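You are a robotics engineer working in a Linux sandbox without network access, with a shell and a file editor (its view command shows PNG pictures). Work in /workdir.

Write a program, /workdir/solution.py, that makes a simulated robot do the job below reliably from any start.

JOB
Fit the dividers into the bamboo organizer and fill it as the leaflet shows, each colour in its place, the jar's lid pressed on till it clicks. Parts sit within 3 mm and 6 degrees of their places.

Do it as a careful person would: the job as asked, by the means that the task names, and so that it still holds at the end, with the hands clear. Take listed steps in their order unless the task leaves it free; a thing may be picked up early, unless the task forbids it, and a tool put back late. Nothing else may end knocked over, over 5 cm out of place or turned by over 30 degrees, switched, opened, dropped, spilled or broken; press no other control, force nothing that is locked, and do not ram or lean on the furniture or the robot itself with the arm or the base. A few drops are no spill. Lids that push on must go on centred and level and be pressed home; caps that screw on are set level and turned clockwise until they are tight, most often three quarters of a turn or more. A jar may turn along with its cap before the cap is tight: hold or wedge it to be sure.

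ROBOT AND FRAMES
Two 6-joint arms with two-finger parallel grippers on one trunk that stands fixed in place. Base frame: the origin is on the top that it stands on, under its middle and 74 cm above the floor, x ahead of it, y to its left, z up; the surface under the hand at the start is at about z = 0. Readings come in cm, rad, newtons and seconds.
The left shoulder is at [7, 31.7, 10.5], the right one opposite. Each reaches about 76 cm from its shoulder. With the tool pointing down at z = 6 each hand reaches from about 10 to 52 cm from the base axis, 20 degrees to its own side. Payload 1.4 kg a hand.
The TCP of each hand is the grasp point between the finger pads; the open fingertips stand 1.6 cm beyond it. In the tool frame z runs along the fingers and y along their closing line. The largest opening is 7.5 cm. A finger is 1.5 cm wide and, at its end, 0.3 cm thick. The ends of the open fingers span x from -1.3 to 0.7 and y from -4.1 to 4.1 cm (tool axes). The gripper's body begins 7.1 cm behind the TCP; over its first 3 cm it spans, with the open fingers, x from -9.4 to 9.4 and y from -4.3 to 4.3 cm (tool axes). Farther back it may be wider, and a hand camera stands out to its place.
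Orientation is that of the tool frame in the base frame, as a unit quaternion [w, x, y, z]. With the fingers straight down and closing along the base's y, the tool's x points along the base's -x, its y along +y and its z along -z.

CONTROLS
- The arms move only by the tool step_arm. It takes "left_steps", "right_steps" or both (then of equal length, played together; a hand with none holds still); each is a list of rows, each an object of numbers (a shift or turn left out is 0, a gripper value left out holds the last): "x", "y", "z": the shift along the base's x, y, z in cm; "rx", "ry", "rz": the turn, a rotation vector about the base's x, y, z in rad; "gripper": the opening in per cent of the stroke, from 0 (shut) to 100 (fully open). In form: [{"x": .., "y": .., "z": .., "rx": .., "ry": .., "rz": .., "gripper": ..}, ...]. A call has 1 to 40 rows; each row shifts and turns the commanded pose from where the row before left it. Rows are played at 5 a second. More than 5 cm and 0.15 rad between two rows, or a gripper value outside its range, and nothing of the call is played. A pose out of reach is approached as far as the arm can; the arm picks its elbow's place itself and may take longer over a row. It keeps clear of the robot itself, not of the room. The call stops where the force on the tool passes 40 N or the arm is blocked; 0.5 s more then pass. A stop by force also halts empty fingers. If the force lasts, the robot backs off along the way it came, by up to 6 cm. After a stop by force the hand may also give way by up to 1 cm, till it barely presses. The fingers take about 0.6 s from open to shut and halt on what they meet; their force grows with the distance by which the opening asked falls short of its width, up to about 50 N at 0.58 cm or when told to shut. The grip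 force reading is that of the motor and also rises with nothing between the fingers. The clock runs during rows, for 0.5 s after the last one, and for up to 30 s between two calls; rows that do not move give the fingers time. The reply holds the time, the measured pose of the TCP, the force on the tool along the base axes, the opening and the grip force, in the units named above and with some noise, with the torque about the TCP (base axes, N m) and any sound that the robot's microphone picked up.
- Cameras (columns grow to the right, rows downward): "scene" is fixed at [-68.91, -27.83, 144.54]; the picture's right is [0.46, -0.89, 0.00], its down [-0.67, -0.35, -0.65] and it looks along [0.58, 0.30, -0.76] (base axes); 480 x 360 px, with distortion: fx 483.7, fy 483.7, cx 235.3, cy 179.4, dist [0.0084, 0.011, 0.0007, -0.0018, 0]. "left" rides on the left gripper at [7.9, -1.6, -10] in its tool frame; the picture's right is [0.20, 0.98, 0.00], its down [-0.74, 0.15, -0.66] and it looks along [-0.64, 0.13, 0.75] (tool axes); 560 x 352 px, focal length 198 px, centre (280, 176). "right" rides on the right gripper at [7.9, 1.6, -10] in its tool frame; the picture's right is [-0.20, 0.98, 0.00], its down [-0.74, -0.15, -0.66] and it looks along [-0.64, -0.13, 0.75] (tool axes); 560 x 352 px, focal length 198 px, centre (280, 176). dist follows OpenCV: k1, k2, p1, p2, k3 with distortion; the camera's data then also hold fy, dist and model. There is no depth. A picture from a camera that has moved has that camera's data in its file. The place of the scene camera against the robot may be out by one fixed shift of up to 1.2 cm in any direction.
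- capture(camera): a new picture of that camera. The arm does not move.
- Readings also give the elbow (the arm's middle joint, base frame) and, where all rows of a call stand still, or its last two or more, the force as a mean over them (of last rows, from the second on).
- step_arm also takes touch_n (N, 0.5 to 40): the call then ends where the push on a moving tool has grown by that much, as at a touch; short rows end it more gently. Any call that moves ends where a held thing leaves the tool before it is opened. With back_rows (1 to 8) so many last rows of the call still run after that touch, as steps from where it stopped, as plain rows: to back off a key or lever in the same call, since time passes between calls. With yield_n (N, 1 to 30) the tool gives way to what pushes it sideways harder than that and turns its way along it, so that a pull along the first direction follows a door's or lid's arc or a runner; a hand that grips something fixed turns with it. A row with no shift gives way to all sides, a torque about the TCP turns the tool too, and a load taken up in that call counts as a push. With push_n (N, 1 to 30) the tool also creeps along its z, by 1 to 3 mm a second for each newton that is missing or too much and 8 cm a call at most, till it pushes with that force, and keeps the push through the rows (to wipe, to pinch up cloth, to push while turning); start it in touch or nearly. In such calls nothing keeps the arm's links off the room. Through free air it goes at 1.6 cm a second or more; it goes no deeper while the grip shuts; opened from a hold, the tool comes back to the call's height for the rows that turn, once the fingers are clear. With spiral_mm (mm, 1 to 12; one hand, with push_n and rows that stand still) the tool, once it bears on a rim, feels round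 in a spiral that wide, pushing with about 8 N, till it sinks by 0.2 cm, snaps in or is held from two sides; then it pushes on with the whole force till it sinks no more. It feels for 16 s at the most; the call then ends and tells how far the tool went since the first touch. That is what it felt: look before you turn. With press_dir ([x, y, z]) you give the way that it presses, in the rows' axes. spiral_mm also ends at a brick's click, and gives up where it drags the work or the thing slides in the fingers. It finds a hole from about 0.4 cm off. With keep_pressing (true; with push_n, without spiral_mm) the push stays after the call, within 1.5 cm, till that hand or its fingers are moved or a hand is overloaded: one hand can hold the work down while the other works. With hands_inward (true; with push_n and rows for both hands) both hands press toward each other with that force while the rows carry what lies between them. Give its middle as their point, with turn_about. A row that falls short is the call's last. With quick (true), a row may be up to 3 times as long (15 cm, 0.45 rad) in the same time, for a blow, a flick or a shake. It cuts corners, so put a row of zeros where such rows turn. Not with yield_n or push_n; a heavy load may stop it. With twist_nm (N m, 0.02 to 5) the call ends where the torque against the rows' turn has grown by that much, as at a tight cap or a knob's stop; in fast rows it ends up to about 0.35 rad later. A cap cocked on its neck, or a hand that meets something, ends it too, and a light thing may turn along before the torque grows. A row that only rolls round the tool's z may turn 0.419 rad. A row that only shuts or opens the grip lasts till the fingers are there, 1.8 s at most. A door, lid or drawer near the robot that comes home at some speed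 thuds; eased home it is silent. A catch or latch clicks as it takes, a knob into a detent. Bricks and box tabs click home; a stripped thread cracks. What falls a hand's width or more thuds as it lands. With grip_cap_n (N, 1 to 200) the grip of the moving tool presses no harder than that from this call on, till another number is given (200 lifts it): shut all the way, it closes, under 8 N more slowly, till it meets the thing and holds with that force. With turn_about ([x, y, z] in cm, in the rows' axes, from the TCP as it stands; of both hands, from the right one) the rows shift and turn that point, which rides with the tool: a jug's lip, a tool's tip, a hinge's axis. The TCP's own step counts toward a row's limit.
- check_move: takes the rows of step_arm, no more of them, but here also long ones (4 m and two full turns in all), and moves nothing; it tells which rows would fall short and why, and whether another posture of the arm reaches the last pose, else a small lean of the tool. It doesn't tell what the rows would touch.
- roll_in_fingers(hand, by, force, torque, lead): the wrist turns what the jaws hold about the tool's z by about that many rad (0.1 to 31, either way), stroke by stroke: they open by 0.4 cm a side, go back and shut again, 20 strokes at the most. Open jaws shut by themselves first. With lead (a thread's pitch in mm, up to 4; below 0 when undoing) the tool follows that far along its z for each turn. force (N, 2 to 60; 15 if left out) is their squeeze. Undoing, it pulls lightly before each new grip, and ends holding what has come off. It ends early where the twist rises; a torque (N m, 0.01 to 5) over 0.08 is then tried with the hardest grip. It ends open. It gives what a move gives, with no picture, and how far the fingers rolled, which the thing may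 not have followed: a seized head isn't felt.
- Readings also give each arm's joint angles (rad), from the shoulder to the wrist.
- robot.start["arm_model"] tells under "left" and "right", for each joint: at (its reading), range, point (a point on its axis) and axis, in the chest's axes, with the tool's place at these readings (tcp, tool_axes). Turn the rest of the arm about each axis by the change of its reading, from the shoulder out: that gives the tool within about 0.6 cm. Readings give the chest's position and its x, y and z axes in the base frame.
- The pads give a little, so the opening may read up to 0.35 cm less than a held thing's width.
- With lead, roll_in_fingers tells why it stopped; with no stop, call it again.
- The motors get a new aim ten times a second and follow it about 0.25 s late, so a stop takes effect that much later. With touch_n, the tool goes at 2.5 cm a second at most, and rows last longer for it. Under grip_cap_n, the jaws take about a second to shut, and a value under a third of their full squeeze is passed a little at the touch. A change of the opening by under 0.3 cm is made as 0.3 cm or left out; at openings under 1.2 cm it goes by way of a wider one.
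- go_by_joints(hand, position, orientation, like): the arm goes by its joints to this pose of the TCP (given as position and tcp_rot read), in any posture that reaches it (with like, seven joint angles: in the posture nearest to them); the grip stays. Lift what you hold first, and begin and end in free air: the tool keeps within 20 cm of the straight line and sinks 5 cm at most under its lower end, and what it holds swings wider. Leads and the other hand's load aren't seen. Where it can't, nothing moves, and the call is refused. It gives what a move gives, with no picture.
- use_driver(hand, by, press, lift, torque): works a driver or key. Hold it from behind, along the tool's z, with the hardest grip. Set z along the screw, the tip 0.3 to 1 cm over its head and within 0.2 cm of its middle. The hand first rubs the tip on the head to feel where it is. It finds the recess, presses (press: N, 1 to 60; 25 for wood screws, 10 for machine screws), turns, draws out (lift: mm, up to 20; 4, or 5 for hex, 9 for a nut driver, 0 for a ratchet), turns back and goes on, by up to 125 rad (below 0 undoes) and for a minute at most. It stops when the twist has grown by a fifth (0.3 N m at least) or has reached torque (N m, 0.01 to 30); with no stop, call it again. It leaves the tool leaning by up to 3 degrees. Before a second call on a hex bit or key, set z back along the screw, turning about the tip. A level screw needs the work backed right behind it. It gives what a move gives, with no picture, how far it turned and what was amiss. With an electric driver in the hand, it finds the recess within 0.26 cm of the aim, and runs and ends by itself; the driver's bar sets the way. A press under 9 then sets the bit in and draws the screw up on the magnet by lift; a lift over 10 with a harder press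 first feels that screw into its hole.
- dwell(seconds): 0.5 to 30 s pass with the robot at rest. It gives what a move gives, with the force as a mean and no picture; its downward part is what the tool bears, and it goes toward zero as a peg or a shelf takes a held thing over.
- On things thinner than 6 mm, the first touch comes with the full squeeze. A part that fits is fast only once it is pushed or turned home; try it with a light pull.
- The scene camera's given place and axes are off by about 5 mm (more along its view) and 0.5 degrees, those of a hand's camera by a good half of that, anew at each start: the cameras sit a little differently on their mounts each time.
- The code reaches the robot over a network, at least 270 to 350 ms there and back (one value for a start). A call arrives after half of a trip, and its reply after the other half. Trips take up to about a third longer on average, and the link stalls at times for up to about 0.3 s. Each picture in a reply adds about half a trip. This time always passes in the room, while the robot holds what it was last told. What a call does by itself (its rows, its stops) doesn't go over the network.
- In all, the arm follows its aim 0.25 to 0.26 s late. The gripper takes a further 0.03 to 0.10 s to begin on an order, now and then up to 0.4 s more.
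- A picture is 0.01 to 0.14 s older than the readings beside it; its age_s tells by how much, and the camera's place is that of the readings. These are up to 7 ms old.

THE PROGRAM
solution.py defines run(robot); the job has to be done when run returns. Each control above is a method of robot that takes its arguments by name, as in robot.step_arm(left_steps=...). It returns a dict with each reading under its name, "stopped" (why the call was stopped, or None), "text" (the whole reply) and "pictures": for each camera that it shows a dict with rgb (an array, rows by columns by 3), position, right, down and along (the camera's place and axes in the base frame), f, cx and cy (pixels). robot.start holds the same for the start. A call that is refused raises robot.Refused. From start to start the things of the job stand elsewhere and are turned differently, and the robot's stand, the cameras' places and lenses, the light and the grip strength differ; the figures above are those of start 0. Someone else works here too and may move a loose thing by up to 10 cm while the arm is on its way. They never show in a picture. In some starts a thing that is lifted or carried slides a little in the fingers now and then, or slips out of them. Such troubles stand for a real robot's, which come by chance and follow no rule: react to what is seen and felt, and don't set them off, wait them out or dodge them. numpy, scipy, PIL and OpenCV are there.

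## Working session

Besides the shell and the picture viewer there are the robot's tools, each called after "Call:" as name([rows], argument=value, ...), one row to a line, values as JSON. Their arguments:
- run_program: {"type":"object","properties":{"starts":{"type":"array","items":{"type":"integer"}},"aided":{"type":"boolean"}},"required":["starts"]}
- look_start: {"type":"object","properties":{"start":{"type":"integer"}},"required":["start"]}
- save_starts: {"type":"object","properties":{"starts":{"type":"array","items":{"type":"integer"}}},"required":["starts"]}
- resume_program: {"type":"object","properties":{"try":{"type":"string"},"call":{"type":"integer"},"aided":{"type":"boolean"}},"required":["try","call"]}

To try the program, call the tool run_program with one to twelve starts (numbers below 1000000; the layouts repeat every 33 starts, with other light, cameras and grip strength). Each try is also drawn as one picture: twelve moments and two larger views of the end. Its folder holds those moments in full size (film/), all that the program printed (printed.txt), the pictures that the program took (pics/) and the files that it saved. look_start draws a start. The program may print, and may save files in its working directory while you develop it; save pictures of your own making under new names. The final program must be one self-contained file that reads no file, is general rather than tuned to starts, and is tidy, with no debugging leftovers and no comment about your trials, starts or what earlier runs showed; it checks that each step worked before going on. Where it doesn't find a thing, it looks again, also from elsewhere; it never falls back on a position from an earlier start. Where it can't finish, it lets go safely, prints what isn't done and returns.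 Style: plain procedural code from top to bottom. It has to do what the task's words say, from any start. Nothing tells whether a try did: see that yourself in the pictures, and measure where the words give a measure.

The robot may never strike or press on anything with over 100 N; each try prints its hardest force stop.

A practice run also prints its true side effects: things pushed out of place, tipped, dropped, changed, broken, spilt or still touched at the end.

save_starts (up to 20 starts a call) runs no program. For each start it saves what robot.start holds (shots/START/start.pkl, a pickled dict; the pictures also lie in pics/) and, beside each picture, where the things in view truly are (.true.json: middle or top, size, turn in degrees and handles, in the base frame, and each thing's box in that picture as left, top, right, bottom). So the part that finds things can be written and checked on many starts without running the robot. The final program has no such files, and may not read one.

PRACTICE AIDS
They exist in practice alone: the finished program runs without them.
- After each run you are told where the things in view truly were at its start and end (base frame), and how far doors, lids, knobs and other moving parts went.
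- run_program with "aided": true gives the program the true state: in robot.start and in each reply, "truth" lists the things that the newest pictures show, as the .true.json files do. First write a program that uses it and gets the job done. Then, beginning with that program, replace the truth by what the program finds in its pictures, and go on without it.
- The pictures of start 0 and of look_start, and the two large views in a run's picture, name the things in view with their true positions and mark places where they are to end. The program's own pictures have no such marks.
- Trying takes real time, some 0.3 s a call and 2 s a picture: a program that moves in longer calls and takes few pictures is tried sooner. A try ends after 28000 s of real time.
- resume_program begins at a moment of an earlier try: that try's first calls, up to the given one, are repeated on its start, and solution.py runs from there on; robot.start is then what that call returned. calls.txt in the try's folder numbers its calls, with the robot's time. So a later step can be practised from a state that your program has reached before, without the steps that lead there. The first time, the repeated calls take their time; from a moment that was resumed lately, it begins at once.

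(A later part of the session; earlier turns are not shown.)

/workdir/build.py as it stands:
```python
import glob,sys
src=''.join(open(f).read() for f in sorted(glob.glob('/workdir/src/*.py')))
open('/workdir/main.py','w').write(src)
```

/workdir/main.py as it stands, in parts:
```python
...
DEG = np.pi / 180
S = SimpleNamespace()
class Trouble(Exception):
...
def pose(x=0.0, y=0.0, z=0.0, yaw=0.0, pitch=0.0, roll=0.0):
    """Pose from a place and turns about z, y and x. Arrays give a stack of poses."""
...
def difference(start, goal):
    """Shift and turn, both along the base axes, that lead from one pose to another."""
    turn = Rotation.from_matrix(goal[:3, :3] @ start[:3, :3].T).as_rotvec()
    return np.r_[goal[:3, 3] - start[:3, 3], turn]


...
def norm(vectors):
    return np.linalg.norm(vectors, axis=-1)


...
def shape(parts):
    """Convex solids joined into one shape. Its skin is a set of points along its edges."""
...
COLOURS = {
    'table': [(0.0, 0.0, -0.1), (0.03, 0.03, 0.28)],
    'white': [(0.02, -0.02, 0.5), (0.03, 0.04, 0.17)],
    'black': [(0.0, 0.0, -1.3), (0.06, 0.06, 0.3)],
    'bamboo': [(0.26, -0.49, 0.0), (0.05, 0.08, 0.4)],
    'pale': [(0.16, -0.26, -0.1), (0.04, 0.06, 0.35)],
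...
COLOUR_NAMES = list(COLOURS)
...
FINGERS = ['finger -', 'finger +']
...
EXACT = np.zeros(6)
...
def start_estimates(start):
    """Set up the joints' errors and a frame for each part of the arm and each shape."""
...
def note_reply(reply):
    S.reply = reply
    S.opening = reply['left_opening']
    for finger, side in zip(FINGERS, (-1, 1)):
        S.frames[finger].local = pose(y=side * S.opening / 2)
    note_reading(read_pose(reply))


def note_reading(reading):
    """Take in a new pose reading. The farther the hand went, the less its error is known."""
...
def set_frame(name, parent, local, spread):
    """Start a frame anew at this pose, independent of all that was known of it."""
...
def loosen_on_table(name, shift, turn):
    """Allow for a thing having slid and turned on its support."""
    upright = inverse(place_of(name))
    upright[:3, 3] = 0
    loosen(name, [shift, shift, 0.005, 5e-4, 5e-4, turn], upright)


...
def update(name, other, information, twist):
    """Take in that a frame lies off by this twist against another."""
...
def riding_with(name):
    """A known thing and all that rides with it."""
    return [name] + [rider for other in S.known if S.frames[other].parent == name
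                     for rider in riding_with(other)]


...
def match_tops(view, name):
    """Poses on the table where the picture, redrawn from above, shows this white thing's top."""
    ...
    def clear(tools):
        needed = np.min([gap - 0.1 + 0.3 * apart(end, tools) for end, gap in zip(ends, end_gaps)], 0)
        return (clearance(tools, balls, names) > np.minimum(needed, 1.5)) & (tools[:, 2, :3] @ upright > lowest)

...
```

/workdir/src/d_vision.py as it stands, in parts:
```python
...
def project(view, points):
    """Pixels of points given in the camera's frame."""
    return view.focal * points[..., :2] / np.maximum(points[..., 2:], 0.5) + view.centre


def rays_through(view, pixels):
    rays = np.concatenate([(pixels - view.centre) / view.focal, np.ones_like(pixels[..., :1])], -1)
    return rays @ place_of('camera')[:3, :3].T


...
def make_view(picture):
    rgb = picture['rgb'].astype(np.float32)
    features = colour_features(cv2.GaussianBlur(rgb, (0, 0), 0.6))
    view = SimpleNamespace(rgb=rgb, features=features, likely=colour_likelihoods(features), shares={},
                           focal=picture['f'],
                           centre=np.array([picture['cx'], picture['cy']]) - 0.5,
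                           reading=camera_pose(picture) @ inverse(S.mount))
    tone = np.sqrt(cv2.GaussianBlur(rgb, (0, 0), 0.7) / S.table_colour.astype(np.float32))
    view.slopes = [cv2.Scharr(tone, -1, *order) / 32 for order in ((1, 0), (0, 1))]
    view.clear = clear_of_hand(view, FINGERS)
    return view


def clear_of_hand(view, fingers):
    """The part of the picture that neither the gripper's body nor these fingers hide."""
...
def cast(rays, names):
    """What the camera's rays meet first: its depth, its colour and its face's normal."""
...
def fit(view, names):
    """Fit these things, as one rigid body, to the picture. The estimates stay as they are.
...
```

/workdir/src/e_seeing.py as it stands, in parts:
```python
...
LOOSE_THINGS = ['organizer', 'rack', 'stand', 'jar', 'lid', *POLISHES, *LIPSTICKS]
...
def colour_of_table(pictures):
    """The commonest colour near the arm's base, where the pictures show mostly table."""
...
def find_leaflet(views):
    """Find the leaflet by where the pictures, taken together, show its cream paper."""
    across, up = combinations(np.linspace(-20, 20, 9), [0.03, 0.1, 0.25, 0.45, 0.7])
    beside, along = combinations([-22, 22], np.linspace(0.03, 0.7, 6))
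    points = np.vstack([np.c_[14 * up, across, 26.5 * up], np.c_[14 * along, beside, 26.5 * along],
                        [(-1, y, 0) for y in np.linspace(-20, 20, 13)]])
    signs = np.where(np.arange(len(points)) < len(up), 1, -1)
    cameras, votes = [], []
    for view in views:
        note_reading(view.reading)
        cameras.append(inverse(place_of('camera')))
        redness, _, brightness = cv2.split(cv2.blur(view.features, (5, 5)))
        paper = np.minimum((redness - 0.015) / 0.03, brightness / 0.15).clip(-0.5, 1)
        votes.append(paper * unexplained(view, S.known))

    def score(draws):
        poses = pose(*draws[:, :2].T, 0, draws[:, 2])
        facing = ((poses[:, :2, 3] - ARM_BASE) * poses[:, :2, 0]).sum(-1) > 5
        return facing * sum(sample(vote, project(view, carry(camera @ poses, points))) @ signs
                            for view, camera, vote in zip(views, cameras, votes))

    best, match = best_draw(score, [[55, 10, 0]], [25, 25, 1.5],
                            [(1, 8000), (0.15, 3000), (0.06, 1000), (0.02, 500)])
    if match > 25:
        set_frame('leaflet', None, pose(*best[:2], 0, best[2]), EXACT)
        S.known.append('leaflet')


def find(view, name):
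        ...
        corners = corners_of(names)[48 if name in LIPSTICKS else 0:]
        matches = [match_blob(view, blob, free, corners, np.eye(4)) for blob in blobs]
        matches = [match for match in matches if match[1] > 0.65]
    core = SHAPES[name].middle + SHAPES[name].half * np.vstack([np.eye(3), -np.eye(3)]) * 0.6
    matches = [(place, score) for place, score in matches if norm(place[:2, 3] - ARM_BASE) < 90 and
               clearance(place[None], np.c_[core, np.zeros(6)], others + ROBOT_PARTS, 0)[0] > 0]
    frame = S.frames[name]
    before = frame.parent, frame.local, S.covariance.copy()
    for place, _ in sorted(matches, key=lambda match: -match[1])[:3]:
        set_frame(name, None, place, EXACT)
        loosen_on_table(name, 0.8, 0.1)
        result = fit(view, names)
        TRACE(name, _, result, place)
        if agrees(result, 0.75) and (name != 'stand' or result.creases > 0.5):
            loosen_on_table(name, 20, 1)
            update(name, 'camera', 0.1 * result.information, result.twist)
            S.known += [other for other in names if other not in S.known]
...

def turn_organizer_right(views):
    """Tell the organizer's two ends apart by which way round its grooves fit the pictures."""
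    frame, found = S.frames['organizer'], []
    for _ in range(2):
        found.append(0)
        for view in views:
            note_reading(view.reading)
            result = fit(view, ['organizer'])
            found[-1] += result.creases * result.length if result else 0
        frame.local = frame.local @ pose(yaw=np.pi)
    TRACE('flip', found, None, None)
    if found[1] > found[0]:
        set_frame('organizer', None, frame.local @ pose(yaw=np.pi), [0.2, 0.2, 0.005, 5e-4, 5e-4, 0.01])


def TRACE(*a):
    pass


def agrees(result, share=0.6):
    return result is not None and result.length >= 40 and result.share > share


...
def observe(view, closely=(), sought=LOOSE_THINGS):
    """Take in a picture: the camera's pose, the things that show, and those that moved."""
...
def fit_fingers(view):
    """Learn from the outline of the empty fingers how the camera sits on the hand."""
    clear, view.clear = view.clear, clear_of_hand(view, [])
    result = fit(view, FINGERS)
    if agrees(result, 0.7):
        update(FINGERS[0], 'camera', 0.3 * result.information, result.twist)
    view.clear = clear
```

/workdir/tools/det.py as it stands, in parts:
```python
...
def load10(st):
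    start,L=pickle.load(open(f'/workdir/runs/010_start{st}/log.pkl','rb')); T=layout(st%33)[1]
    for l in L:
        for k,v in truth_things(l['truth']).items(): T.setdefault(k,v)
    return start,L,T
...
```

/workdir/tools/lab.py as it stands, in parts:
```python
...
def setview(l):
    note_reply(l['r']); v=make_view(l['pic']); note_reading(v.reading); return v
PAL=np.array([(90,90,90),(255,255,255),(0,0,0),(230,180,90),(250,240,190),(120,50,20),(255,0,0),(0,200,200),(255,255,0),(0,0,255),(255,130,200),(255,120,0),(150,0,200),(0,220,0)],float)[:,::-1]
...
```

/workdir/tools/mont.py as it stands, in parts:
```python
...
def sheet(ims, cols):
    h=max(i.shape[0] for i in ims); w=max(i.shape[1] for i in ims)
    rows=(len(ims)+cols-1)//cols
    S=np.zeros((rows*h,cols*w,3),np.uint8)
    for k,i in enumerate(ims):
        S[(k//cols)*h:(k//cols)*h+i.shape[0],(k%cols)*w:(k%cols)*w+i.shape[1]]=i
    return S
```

View /workdir/v/a.png

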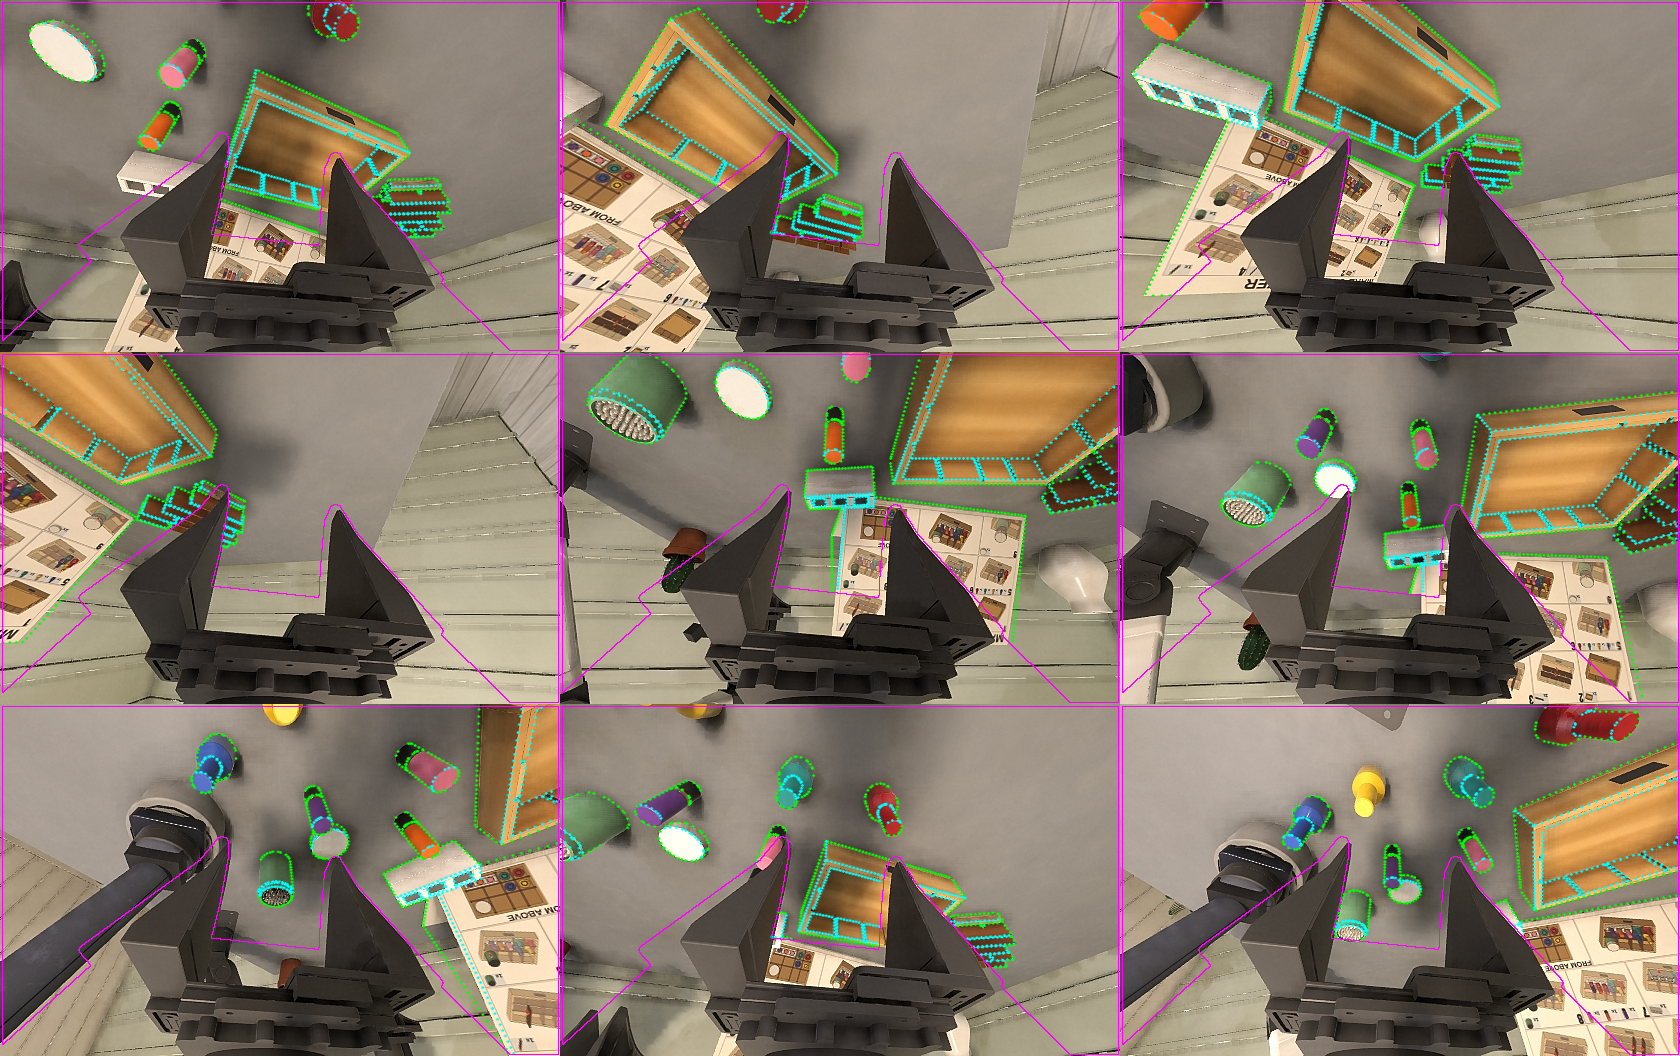

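```bash
cd /workdir; export OMP_NUM_THREADS=1 OPENBLAS_NUM_THREADS=1
python3 - <<'EOF'
p='/workdir/src/e_seeing.py'; s=open(p).read()
s=s.replace("""    note_reading(view.reading)
    view.seen = set()
""","""    note_reading(view.reading)
    view.clear, view.seen = clear_of_hand(view, FINGERS), set()
""")
s=s.replace("""    clear, view.clear = view.clear, clear_of_hand(view, [])
""","""    view.clear = clear_of_hand(view, [])
""").replace("""0.3 * result.information, result.twist)
    view.clear = clear
""","""0.3 * result.information, result.twist)
    TRACE('fingers', 0, result, S.frames['camera'].local)
""")
a=s.index("    for place, _ in sorted(matches"); b=s.index("def turn_organizer_right")
s=s[:a]+'''    places = [place for place, _ in sorted(matches, key=lambda match: -match[1])[:3]]
    if name == 'rack':
        places += [place @ pose(yaw=np.pi) for place in places]
    fits = []
    for place in places:
        set_frame(name, None, place, EXACT)
        loosen_on_table(name, 0.8, 0.1)
        result = fit(view, names)
        TRACE(name, 0, result, place)
        if agrees(result, 0.75) and (name not in ('stand', 'rack') or result.creases > 0.6):
            fits.append((result, place))
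    if not fits:
        frame.parent, frame.local, S.covariance = before
        return False
    result, place = max(fits, key=lambda pair: pair[0].share + pair[0].creases)
    set_frame(name, None, place, EXACT)
    loosen_on_table(name, 20, 1)
    update(name, 'camera', 0.1 * result.information, result.twist)
    S.known += [other for other in names if other not in S.known]
    S.lost -= set(names)
    return True


'''+s[b:]
open(p,'w').write(s)
p='/workdir/src/d_vision.py'; s=open(p).read()
s=s.replace("""    view.clear = clear_of_hand(view, FINGERS)
    return view""","    return view")
open(p,'w').write(s)
p='/workdir/tools/lab.py'; s=open(p).read()
s=s.replace("v=make_view(l['pic']); note_reading","v=make_view(l['pic']); v.clear=clear_of_hand(v,FINGERS); note_reading")
open(p,'w').write(s)
EOF
python3 build.py; cd tools; cat > colstat.py <<'EOF'
from det import *
out={}
for st in (3,7,10,12,14,17,22,23,29,32):
    start,L,T=load10(st); start_estimates(start); S.table_colour=colour_of_table([l['pic'] for l in L]); S.held=None; note_reply(L[0]['r'])
    V=[make_view(L[k]['pic']) for k in (5,6,1,0,2,4,3,7,8)]
    for v in V[:3]: fit_fingers(v)
    for n,P in T.items():
        if 'divider' not in n: set_frame(n,None,P,[.04,.04,.001,1e-4,1e-4,0.3*DEG] if n!='leaflet' else EXACT)
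        S.known.append(n)
    S.known.sort(key=lambda n:n!='organizer'); F={}; sh={}
    for v in V:
        observe(v,sought=[])
        for n in LOOSE_THINGS:
            r=fit(v,riding_with(n))
            if r and r.length>60: sh.setdefault(n,[]).append((r.share,r.creases))
        px=np.dstack(np.meshgrid(np.arange(0,560,3.),np.arange(0,352,3.))); d,c,nn=cast(rays_through(v,px.reshape(-1,2)),S.known); c=c.reshape(px.shape[:2])
        c2=cast(rays_through(v,px.reshape(-1,2)),['leaflet'])[0].reshape(c.shape)==d.reshape(c.shape)
        for k in range(1,14):
            m=cv2.erode(np.uint8((c==k)&(v.clear[::3,::3]>0)&~c2),np.ones((3,3)))>0; F.setdefault(k,[]).append(v.features[::3,::3][m])
    out[st]={k:np.vstack(f) for k,f in F.items()}
    print(st,difference(S.mount,S.frames['camera'].local)[:3],' '.join(f'{n[:3]}:{np.min([a for a,b in x]):.2f}/{np.mean([b for a,b in x]):.1f}' for n,x in sh.items()))
for k in range(1,14):
    A=[o[k] for o in out.values() if len(o[k])>30]
    if not A: continue
    med=np.array([np.median(a,0) for a in A]); al=np.vstack([a[np.random.randint(len(a),size=500)] for a in A]); q=np.percentile(al,[8,50,92],axis=0)
    print(COLOUR_NAMES[k],'now',*map(np.array,COLOURS[COLOUR_NAMES[k]]),'mid',(q[0]+q[2])/2,'sd',(q[2]-q[0])/2.8,'medians',med.min(0),med.max(0))
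EOF
python3 colstat.py
```

```text
3 [ 0.33 -0.35  0.02] org:0.87/0.9 rac:0.71/0.8 sta:0.86/0.9 red:0.73/1.0 tea:0.90/0.8 yel:0.94/0.7 blu:0.95/0.7 pin:0.75/1.0 ora:0.82/0.9 pur:0.89/0.9 jar:0.87/0.8 lid:0.88/1.0
7 [-0.28 -0.2   0.18] org:0.96/0.9 rac:0.94/0.7 jar:0.91/0.8 tea:0.84/0.9 pin:0.80/0.9 pur:0.70/0.8 sta:0.76/1.0 lid:0.76/1.0 blu:0.77/0.9 red:0.92/0.7 yel:0.94/0.8 ora:0.92/0.9
10 [-0.2   0.16  0.05] org:0.87/0.9 sta:0.83/0.9 red:0.89/0.9 tea:0.90/0.8 blu:0.94/0.8 pur:0.88/0.8 ora:0.92/1.0 rac:0.82/0.8 jar:0.91/0.9 lid:0.92/1.0 yel:0.88/0.7
12 [-0.41  0.02  0.2 ] org:0.90/0.9 rac:0.89/0.7 sta:0.93/0.9 tea:0.88/0.7 pin:0.84/0.9 ora:0.82/0.8 pur:0.89/1.0 jar:0.78/0.7 lid:0.87/1.0 blu:0.82/0.8 red:0.91/0.7 yel:0.92/0.4
14 [-0.18 -0.27  0.41] org:0.95/0.9 sta:0.69/0.9 red:0.84/0.8 tea:0.79/0.8 yel:0.95/0.7 pin:0.85/1.0 ora:0.84/0.8 pur:0.90/0.9 rac:0.86/0.9 jar:0.79/0.9 lid:0.76/1.0 blu:0.89/0.7
17 [-0.03  0.16  0.22] org:0.94/0.9 rac:0.93/0.8 sta:0.77/1.0 lid:0.91/1.0 pin:0.90/1.0 pur:0.88/1.0 jar:0.95/1.0 yel:0.93/0.7 ora:0.96/0.9 blu:0.95/0.7 red:0.93/0.8 tea:0.93/0.6
22 [ 0.15  0.03 -0.16] org:0.95/0.9 sta:0.76/0.9 red:0.85/1.0 tea:0.93/0.9 ora:0.93/1.0 rac:0.93/1.0 pin:0.97/0.7 lid:0.88/1.0 jar:0.96/0.9 yel:0.96/0.8 pur:0.92/1.0 blu:0.96/0.8
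23 [-0.05  0.14  0.19] org:0.92/0.9 rac:0.87/0.8 sta:0.89/0.9 lid:0.88/1.0 tea:0.98/0.8 pin:0.84/0.7 ora:0.96/0.9 jar:0.93/0.9 blu:0.88/0.7 pur:0.91/1.0 red:0.93/0.7
29 [ 0.35  0.08 -0.29] org:0.93/0.9 rac:0.91/0.9 sta:0.98/1.0 jar:0.96/0.8 lid:0.88/1.0 red:0.91/0.8 pin:0.82/1.0 ora:0.93/1.0 pur:0.85/0.9 blu:0.93/0.8 yel:0.97/0.7 tea:0.91/0.6
32 [ 0.17 -0.33 -0.11] org:0.96/0.9 rac:0.88/0.9 sta:0.95/1.0 lid:0.85/1.0 red:0.95/0.7 pin:0.94/0.9 ora:0.95/0.9 jar:0.86/0.9 pur:0.94/1.0 blu:0.92/0.8 tea:1.00/0.6 yel:1.00/0.6
white now [ 0.02 -0.02  0.5 ] [0.03 0.04 0.17] mid [ 0.02 -0.01  0.14] sd [0.02 0.03 0.31] medians [ 0.01 -0.04  0.04] [0.04 0.03 0.37]
black now [ 0.   0.  -1.3] [0.06 0.06 0.3 ] mid [ 0.01  0.02 -1.58] sd [0.03 0.03 0.25] medians [-0.02 -0.01 -1.81] [ 0.03  0.07 -1.39]
bamboo now [ 0.26 -0.49  0.  ] [0.05 0.08 0.4 ] mid [ 0.27 -0.49  0.  ] sd [0.04 0.07 0.28] medians [ 0.25 -0.51 -0.04] [ 0.27 -0.48  0.17]
pale now [ 0.16 -0.26 -0.1 ] [0.04 0.06 0.35] mid [ 0.16 -0.26 -0.23] sd [0.02 0.03 0.25] medians [ 0.15 -0.28 -0.33] [ 0.17 -0.23  0.06]
brown now [ 0.39 -0.42 -0.6 ] [0.07 0.1  0.3 ] mid [ 0.37 -0.41 -0.58] sd [0.07 0.1  0.21] medians [ 0.28 -0.5  -0.84] [ 0.45 -0.31 -0.45]
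red now [1.05 0.02 0.  ] [0.2  0.06 0.35] mid [ 1.02  0.07 -0.13] sd [0.22 0.06 0.25] medians [ 0.97  0.01 -0.28] [1.16 0.1  0.02]
teal now [-0.75  0.   -0.3 ] [0.18 0.05 0.35] mid [-0.81  0.04 -0.24] sd [0.21 0.04 0.25] medians [-0.92 -0.01 -0.38] [-0.81  0.07 -0.02]
yellow now [ 0.18 -1.05  0.15] [0.04 0.22 0.35] mid [ 0.15 -1.12  0.24] sd [0.05 0.29 0.24] medians [ 0.12 -1.29  0.15] [ 0.2  -0.99  0.54]
blue now [-0.2   0.5  -0.25] [0.1  0.12 0.35] mid [-0.27  0.57 -0.04] sd [0.09 0.1  0.27] medians [-0.35  0.6  -0.22] [-0.28  0.69  0.11]
pink now [0.56 0.16 0.2 ] [0.06 0.05 0.3 ] mid [0.56 0.23 0.23] sd [0.04 0.04 0.2 ] medians [0.56 0.18 0.1 ] [0.59 0.26 0.39]
orange now [ 0.7  -0.76  0.2 ] [0.07 0.17 0.3 ] mid [ 0.7  -0.85  0.23] sd [0.05 0.15 0.24] medians [ 0.7  -0.98 -0.04] [ 0.75 -0.8   0.43]
purple now [ 0.35  0.6  -0.2 ] [0.09 0.14 0.35] mid [ 0.4   0.71 -0.16] sd [0.06 0.08 0.25] medians [ 0.37  0.7  -0.33] [ 0.46  0.81 -0.06]
green now [-0.27 -0.22 -0.15] [0.06 0.05 0.4 ] mid [-0.15 -0.16 -0.13] sd [0.14 0.09 0.28] medians [-0.32 -0.26 -0.35] [-0.16 -0.11  0.01]
```

```bash
cd /workdir; export OMP_NUM_THREADS=1 OPENBLAS_NUM_THREADS=1
python3 - <<'EOF'
import re
p='/workdir/src/b_shapes.py'; s=open(p).read()
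new={'white':"[(0.02, -0.01, 0.4), (0.03, 0.04, 0.22)]",'black':"[(0.0, 0.01, -1.4), (0.06, 0.06, 0.33)]",'red':"[(1.03, 0.06, -0.08), (0.22, 0.07, 0.33)]",'teal':"[(-0.78, 0.03, -0.25), (0.2, 0.05, 0.33)]",'yellow':"[(0.15, -1.05, 0.25), (0.06, 0.25, 0.33)]",'blue':"[(-0.25, 0.56, -0.12), (0.1, 0.12, 0.35)]",'pink':"[(0.56, 0.2, 0.2), (0.06, 0.06, 0.3)]",'orange':"[(0.7, -0.82, 0.2), (0.07, 0.17, 0.3)]",'purple':"[(0.38, 0.67, -0.18), (0.08, 0.13, 0.33)]",'green':"[(-0.26, -0.21, -0.15), (0.07, 0.06, 0.4)]"}
for k,v in new.items(): s=re.sub(rf"    '{k}': \[\(.*\n",f"    '{k}': {v},\n",s)
open(p,'w').write(s)
EOF
python3 build.py; cd tools; cat > /tmp/t.py <<'EOF'
import sys; sys.path.insert(0,'/workdir/tools')
from det import *
ims=[]; om=cv2.matchTemplate
for st in (7,14,3,10):
    start,L,T=load10(st); start_estimates(start); S.table_colour=colour_of_table([l['pic'] for l in L]); S.held=None; note_reply(L[0]['r'])
    V=[make_view(L[k]['pic']) for k in (5,6,1,0,2,4,3,7,8)]
    for v in V[:3]: fit_fingers(v)
    for n,P in T.items():
        if 'divider' not in n: set_frame(n,None,P,[.04,.04,.001,1e-4,1e-4,0.3*DEG] if n!='leaflet' else EXACT)
        S.known.append(n)
    S.known.sort(key=lambda n:n!='organizer')
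    for k in (0,4,5,6,8):
        v=V[k]; observe(v,sought=[]); keep=[]
        def mt(p,t,m): r=om(p,t,m); keep.append((p,r)); return r
        cv2.matchTemplate=mt; ms=sorted(match_tops(v,'stand'),key=lambda m:-m[1]); cv2.matchTemplate=om
        c,r=((T['stand'][:2,3]-[-15,-35])/0.25).astype(int); best=max(x[1][r-26-4:r-26+5,c-26-4:c-26+5].max() for x in keep)
        print(st,k,'true %.2f'%best,[(round(m[1],2),int(norm(m[0][:2,3]-T['stand'][:2,3]))) for m in ms[:5]])
        ims.append(cv2.resize(cv2.cvtColor(np.uint8((keep[0][0][r-50:r+50,c-50:c+50]*140+128).clip(0,255)),cv2.COLOR_GRAY2BGR),None,fx=2,fy=2))
cv2.imwrite('/workdir/v/a.png',sheet(ims,5))
EOF
python3 /tmp/t.py
```

```text
7 0 true 0.14 []
7 4 true 0.11 []
7 5 true 0.12 []
7 6 true 0.10 []
7 8 true 0.12 []
14 0 true 0.08 []
14 4 true 0.11 []
14 5 true 0.12 []
14 6 true 0.11 []
14 8 true 0.15 [(0.4, 0), (0.35, 0)]
3 0 true 0.10 []
3 4 true 0.13 []
3 5 true 0.14 []
3 6 true 0.10 []
3 8 true 0.13 []
10 0 true 0.11 [(0.41, 0), (0.32, 0)]
10 4 true 0.11 []
10 5 true 0.11 []
10 6 true 0.08 []
10 8 true 0.07 []
```

```bash
cd /workdir && ls && wc -l src/*.py tools/*.py && cat build.py && cat solution.py && cat src/a_math.py src/b_shapes.py
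```

```text
__pycache__
build.py
main.py
pics
runs
shots
solution.py
src
start0
tools
v
  158 src/a_math.py
  148 src/b_shapes.py
  157 src/c_filter.py
  257 src/d_vision.py
  257 src/e_seeing.py
  130 src/f_ways.py
   88 src/g_moves.py
   25 tools/cal1.py
   10 tools/cal2.py
   17 tools/cal3.py
   36 tools/cal4.py
   41 tools/cal5.py
   50 tools/cal6.py
   40 tools/col.py
   26 tools/colstat.py
   33 tools/det.py
   29 tools/dev.py
   22 tools/fing.py
   64 tools/geo0.py
   45 tools/kin.py
   76 tools/lab.py
   34 tools/leaf.py
    8 tools/mont.py
   17 tools/t1.py
    7 tools/t2.py
 1775 total
import glob,sys
src=''.join(open(f).read() for f in sorted(glob.glob('/workdir/src/*.py')))
open('/workdir/main.py','w').write(src)
import sys,pickle; sys.path.insert(0,'/workdir')
from main import *
def run(robot):
    S.robot=robot; start_estimates(robot.start); S.aim=S.reading; S.held=None; S.heard=''
    L=[]
    for r,az,z,t in [(27,25,17,22),(27,-10,17,22),(27,-45,17,22),(22,-80,15,6),(23,-50,15,6),(23,-20,15,6),(23,10,15,6),(16,-25,14.5,0),(16,-70,14.5,0)]:
        travel(around(r,az*DEG,z,t*DEG)); c=robot.capture(camera='left')
        L.append(dict(pic=c['pictures']['left'],truth=c['truth'],r={k:v for k,v in S.reply.items() if k not in('pictures','truth')},tag=(r,az,z,t)))
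        print(r,az,difference(S.aim,S.reading).round(2),S.reply['t'])
    pickle.dump((robot.start,L),open('log.pkl','wb'))
"""Fit the dividers into the bamboo organizer and fill it as the leaflet shows.

The left arm does the work. Its hand camera measures the things, the held part and the
arm's own error by fitting shape models to the pictures, and one Kalman filter keeps all
of these estimates. Lengths are in cm, angles in rad, and poses are 4 x 4 matrices.
"""
from types import SimpleNamespace

import cv2
import numpy as np
from scipy.spatial import ConvexHull
from scipy.spatial.transform import Rotation

DEG = np.pi / 180
S = SimpleNamespace()


class Trouble(Exception):
    """A step did not work."""


# ---------------------------------------------------------------- poses

def pose(x=0.0, y=0.0, z=0.0, yaw=0.0, pitch=0.0, roll=0.0):
    """Pose from a place and turns about z, y and x. Arrays give a stack of poses."""
    x, y, z, yaw, pitch, roll = np.broadcast_arrays(x, y, z, yaw, pitch, roll)
    ca, sa, cb, sb, cc, sc = (f(a) for a in (yaw, pitch, roll) for f in (np.cos, np.sin))
    zero = np.zeros(x.shape)
    rows = [ca * cb, ca * sb * sc - sa * cc, ca * sb * cc + sa * sc, x,
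            sa * cb, sa * sb * sc + ca * cc, sa * sb * cc - ca * sc, y,
            -sb, cb * sc, cb * cc, z, zero, zero, zero, zero + 1]
    return np.stack(rows, -1).reshape(x.shape + (4, 4))


def tool_pose(x, y, z, heading, tilt):
    """Tool pointing down, its fingertips swung out along the heading by the tilt."""
    return pose(x, y, z, heading, np.pi - tilt)


def inverse(T):
    return np.linalg.inv(T)


def carry(T, points):
    """Points given in the frame T, expressed in the frame that T is given in."""
    return points @ np.swapaxes(T[..., :3, :3], -1, -2) + T[..., None, :3, 3]


def from_twist(twist):
    T = np.eye(4)
    T[:3, :3] = cv2.Rodrigues(np.array(twist[3:], float))[0]
    T[:3, 3] = twist[:3]
    return T


def to_twist(T):
    return np.r_[T[:3, 3], Rotation.from_matrix(T[:3, :3]).as_rotvec()]


def adjoint(T):
    """Matrix that takes a twist from the frame T to the frame that T is given in."""
    R = T[:3, :3]
    return np.block([[R, np.cross(T[:3, 3], R.T).T], [np.zeros((3, 3)), R]])


def difference(start, goal):
    """Shift and turn, both along the base axes, that lead from one pose to another."""
    turn = Rotation.from_matrix(goal[:3, :3] @ start[:3, :3].T).as_rotvec()
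    return np.r_[goal[:3, 3] - start[:3, 3], turn]


def shifted(T, step):
    """The pose after a shift and a turn along the base axes."""
    moved = from_twist(step) @ T
    moved[:3, 3] = T[:3, 3] + step[:3]
    return moved


def raised(T, height):
    return pose(z=height) @ T


def apart(start, goals):
    """How far a pose is from others, a turn counting as the way of a point 12 cm out."""
    return norm(goals[..., :3, 3] - start[:3, 3]) + 8.5 * norm(norm(goals[..., :3, :3] - start[:3, :3]))


def yaw_of(T):
    return np.arctan2(T[..., 1, 0], T[..., 0, 0])


def wrap(angle):
    return (angle + np.pi) % (2 * np.pi) - np.pi


def norm(vectors):
    return np.linalg.norm(vectors, axis=-1)


def unit(vectors):
    return vectors / (norm(vectors)[..., None] + 1e-12)


def combinations(*choices):
    """Every combination of the choices, as one flat array for each of them."""
    return [grid.ravel() for grid in np.meshgrid(*choices, indexing='ij')]


# ---------------------------------------------------------------- the left arm

ARM_BASE = np.array([6.0, 30.0])
SHOULDER_OUT, SHOULDER_UP = 2.0, 10.5
UPPER_ARM, FOREARM, WRIST_LINK, ELBOW_BEND = 26.4, 25.22, 7.37, 0.2404
WRIST_IN_TOOL = np.array([-4.4, 0.0, -16.66, 1.0])
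JOINT_RANGE = np.array([[-2.58, 3.01], [-1.53, 2.05], [0.42, 3.05],
                        [-1.535, 1.535], [0.04, 3.1], [-2.059, 2.059]])


def links_of(joints):
    """Frames on the six joints and of the tool, for one or many sets of joint angles."""
    q = np.moveaxis(joints, -1, 0)
    base = pose(*ARM_BASE, SHOULDER_UP, -q[0])
    shoulder = base @ pose(SHOULDER_OUT, pitch=q[1])
    elbow = shoulder @ pose(z=UPPER_ARM, pitch=q[2] - ELBOW_BEND)
    bend = elbow @ pose(z=FOREARM, pitch=q[3] + ELBOW_BEND)
    wrist = bend @ pose(z=WRIST_LINK, roll=np.pi / 2 - q[4])
    roll = wrist @ pose(yaw=-q[5])
    return base, shoulder, elbow, bend, wrist, roll, roll @ pose(*-WRIST_IN_TOOL[:3])


def joints_for(tools):
    """Joint angles for tool poses. For a pose out of reach the elbow is straight."""
    wrist = tools @ WRIST_IN_TOOL
    out = wrist[..., :2] - ARM_BASE
    azimuth = np.arctan2(out[..., 1], out[..., 0])
    M = pose(yaw=-azimuth) @ tools
    pitch = np.arctan2(M[..., 0, 2], M[..., 2, 2]) % (2 * np.pi)
    r = norm(out) - SHOULDER_OUT - WRIST_LINK * np.sin(pitch)
    z = wrist[..., 2] - SHOULDER_UP - WRIST_LINK * np.cos(pitch)
    cosine = (r * r + z * z - UPPER_ARM ** 2 - FOREARM ** 2) / (2 * UPPER_ARM * FOREARM)
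    fold = np.arccos(np.clip(cosine, -1, 1))
    lift = np.arctan2(r, z) - np.arctan2(FOREARM * np.sin(fold), UPPER_ARM + FOREARM * np.cos(fold))
    joints = np.stack([-azimuth, lift, fold + ELBOW_BEND, pitch - lift - fold - ELBOW_BEND,
                       np.pi / 2 + np.arcsin(np.clip(M[..., 1, 2], -1, 1)),
                       -np.arctan2(M[..., 1, 0], M[..., 1, 1])], -1)
    return joints


def room_of(joints):
    """How far the joints stay inside their ranges. The elbow needs twice the room."""
    room = np.minimum(joints - JOINT_RANGE[:, 0], JOINT_RANGE[:, 1] - joints)
    return (room * [1, 1, 0.5, 1, 1, 1]).min(-1)


def joint_screws(joints):
    """The twist in the base frame that a turn of each joint gives the tool."""
    screws = [adjoint(link)[:, axis] for link, axis in zip(links_of(joints), (5, 4, 4, 4, 3, 5))]
    return np.array(screws).T * [-1, 1, 1, 1, -1, -1]


# ---------------------------------------------------------------- shapes

def solid(corners, colour):
    """A convex solid with its faces, and its edges as two ends and two face normals."""
    corners = np.array(corners, float)
    hull = ConvexHull(corners)
    normals = hull.equations[:, :3]
    edges = [[*corners[np.delete(triangle, k)], normals[face], normals[other]]
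             for face, triangle in enumerate(hull.simplices)
             for k, other in enumerate(hull.neighbors[face])
             if other > face and normals[face] @ normals[other] < 0.9999]
    return dict(corners=corners, planes=np.unique(hull.equations.round(6), axis=0),
                edges=np.array(edges), colour=colour)


def box(xs, ys, zs, colour):
    return solid([(x, y, z) for x in xs for y in ys for z in zs], colour)


def drum(profile, colour):
    """A round solid from pairs of radius and height."""
    angles = np.arange(24) * 15 * DEG
    return solid([(1.005 * r * np.cos(a), 1.005 * r * np.sin(a), z)
                  for r, z in profile for a in angles], colour)


def between(low, high, cuts, width):
    """The stretches from low to high that cuts of this width leave."""
    ends = [low, *(cut + side * width / 2 for cut in sorted(cuts) for side in (-1, 1)), high]
    return list(zip(ends[::2], ends[1::2]))


def shape(parts):
    """Convex solids joined into one shape. Its skin is a set of points along its edges."""
    most = max(len(part['planes']) for part in parts)
    corners = np.vstack([part['corners'] for part in parts])
    low, high = corners.min(0), corners.max(0)
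    edges = np.vstack([part['edges'] for part in parts])
    skin = np.vstack([np.linspace(a, b, int(3 * norm(b - a)) + 2) for a, b in edges[:, :2]])
    skin = skin[np.unique((skin / 0.8).round(), axis=0, return_index=True)[1]]
    return SimpleNamespace(
        planes=np.array([np.resize(part['planes'], (most, 4)) for part in parts]),
        colours=np.array([COLOUR_NAMES.index(part['colour']) for part in parts]),
        edges=edges, skin=skin, corners=corners, middle=(low + high) / 2, half=(high - low) / 2)


def organizer_shape():
    parts = [box((-10.4, 10.4), (-7.6, 7.6), (0, FLOOR), 'bamboo')]
    for side in (-1, 1):
        parts.append(box((-11, 11), (7.6 * side, 8.2 * side), (0, RIM), 'bamboo'))
        parts.append(box((10.4 * side, 11 * side), (-7.6, 7.6), (0, RIM), 'bamboo'))
        for xs in between(-10.4, 10.4, GROOVES_X if side > 0 else GROOVES_X[:2], GROOVE):
            parts.append(box(xs, (7.2 * side, 7.6 * side), (FLOOR, RIM), 'bamboo'))
        for ys in between(-7.2, 7.2, GROOVES_Y, GROOVE):
            parts.append(box((10 * side, 10.4 * side), ys, (FLOOR, RIM), 'bamboo'))
    return shape(parts)


def divider_shape(length, notches, notched_on_top):
    whole, cut = ((0, 2), (2, 4)) if notched_on_top else ((2, 4), (0, 2))
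    parts = [box((-length / 2, length / 2), (-0.2, 0.2), whole, 'brown')]
    parts += [box(xs, (-0.2, 0.2), cut, 'brown')
              for xs in between(-length / 2, length / 2, notches, NOTCH)]
    return shape(parts)


def rack_shape():
    return shape([box((-4.5, 4.5), (-8.2, 8.2), (0, SLOT_FLOOR), 'pale')] +
                 [box((-4.5, 4.5), ys, (SLOT_FLOOR, 1.7), 'pale')
                  for ys in between(-8.2, 8.2, SLOTS.values(), 0.6)])


def stand_shape():
    return shape([box((-5.4, 5.4), (-1.8, 1.8), (0, HOLE_FLOOR), 'white')] +
                 [box((-5.4, 5.4), (side * HOLE / 2, side * 1.8), (HOLE_FLOOR, 5.4), 'white')
                  for side in (-1, 1)] +
                 [box(xs, (-HOLE / 2, HOLE / 2), (HOLE_FLOOR, 5.4), 'white')
                  for xs in between(-5.4, 5.4, (-HOLE_PITCH, 0, HOLE_PITCH), HOLE)])


def polish_shape(colour):
    return shape([drum([(1.62, 0), (1.62, 3.0), (0.85, 4.3)], colour),
                  drum([(0.79, 4.3), (0.79, 8)], colour)])


def lipstick_shape(colour):
    return shape([drum([(0.99, 0), (0.99, 2.4)], 'black'),
                  drum([(0.99, 2.4), (0.99, 7.2)], colour)])


def finger_shape(side):
    """A finger, with its pad in the plane y = 0."""
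    rings = [[(x, side * y, z) for x in (back, 0.72) for y in ys] for z, back, ys in
             [(1.42, -0.48, (0, 0.25)), (-1.23, -2.55, (0, 0.71)), (-6.6, -8.26, (0.69, 2.94))]]
    return shape([solid(rings[0] + rings[1], 'black'), solid(rings[1] + rings[2], 'black')])


# Mean and spread of each colour's redness, blueness and brightness against the table.
COLOURS = {
    'table': [(0.0, 0.0, -0.1), (0.03, 0.03, 0.28)],
    'white': [(0.02, -0.01, 0.4), (0.03, 0.04, 0.22)],
    'black': [(0.0, 0.01, -1.4), (0.06, 0.06, 0.33)],
    'bamboo': [(0.26, -0.49, 0.0), (0.05, 0.08, 0.4)],
    'pale': [(0.16, -0.26, -0.1), (0.04, 0.06, 0.35)],
    'brown': [(0.39, -0.42, -0.6), (0.07, 0.1, 0.3)],
    'red': [(1.03, 0.06, -0.08), (0.22, 0.07, 0.33)],
    'teal': [(-0.78, 0.03, -0.25), (0.2, 0.05, 0.33)],
    'yellow': [(0.15, -1.05, 0.25), (0.06, 0.25, 0.33)],
    'blue': [(-0.25, 0.56, -0.12), (0.1, 0.12, 0.35)],
    'pink': [(0.56, 0.2, 0.2), (0.06, 0.06, 0.3)],
    'orange': [(0.7, -0.82, 0.2), (0.07, 0.17, 0.3)],
    'purple': [(0.38, 0.67, -0.18), (0.08, 0.13, 0.33)],
    'green': [(-0.26, -0.21, -0.15), (0.07, 0.06, 0.4)],
}
COLOUR_NAMES = list(COLOURS)
FLOOR, RIM, GROOVE, NOTCH, SLOT_FLOOR = 0.6, 4.6, 0.48, 0.5, 0.5
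GROOVES_X, GROOVES_Y = (-5.8, -1.4, 4.4), (-3.0, 1.4)
HOLE, HOLE_PITCH, HOLE_FLOOR = 2.25, 3.4, 2.75
SLOTS = {'first long divider': 3.4, 'second long divider': 6.8, 'first cross divider': -3.4,
         'second cross divider': 0.0, 'short divider': -6.8}
FINGERS = ['finger -', 'finger +']
ROBOT_PARTS = ['trunk', 'arm base', 'right hand']
DIVIDERS = list(SLOTS)
POLISHES = [colour + ' polish' for colour in ('red', 'teal', 'yellow', 'blue')]
LIPSTICKS = [colour + ' lipstick' for colour in ('pink', 'orange', 'purple')]

SHAPES = {
    'organizer': organizer_shape(),
    'rack': rack_shape(),
    **{name: divider_shape(20.6, GROOVES_X, True) for name in DIVIDERS[:2]},
    **{name: divider_shape(15.0, GROOVES_Y, False) for name in DIVIDERS[2:4]},
    'short divider': divider_shape(10.2, [-1.0], False),
    **{name: polish_shape(name.split()[0]) for name in POLISHES},
    **{name: lipstick_shape(name.split()[0]) for name in LIPSTICKS},
    'stand': stand_shape(),
    'jar': shape([drum([(2.5, 0), (2.5, 6.3)], 'green'),
                  drum([(2.27, 6.3), (2.27, 7)], 'green')]),
    'lid': shape([drum([(2.6, 0), (2.6, 1.4)], 'white')]),
    'leaflet': shape([solid([(x, y, z) for y in (-21, 21)
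                             for x, z in ((0, 0), (14, 26.5), (19.3, 0))], 'white')]),
    'trunk': shape([drum([(6.5, 0), (6.5, 10)], 'black'), drum([(3.5, 10), (3.5, 60)], 'black')]),
    'arm base': shape([drum([(4.5, 0), (4.5, 13)], 'black')]),
    'right hand': shape([drum([(5, -2), (10, 6), (10, 30)], 'black')]),
    'finger -': finger_shape(-1),
    'finger +': finger_shape(1),
}
```

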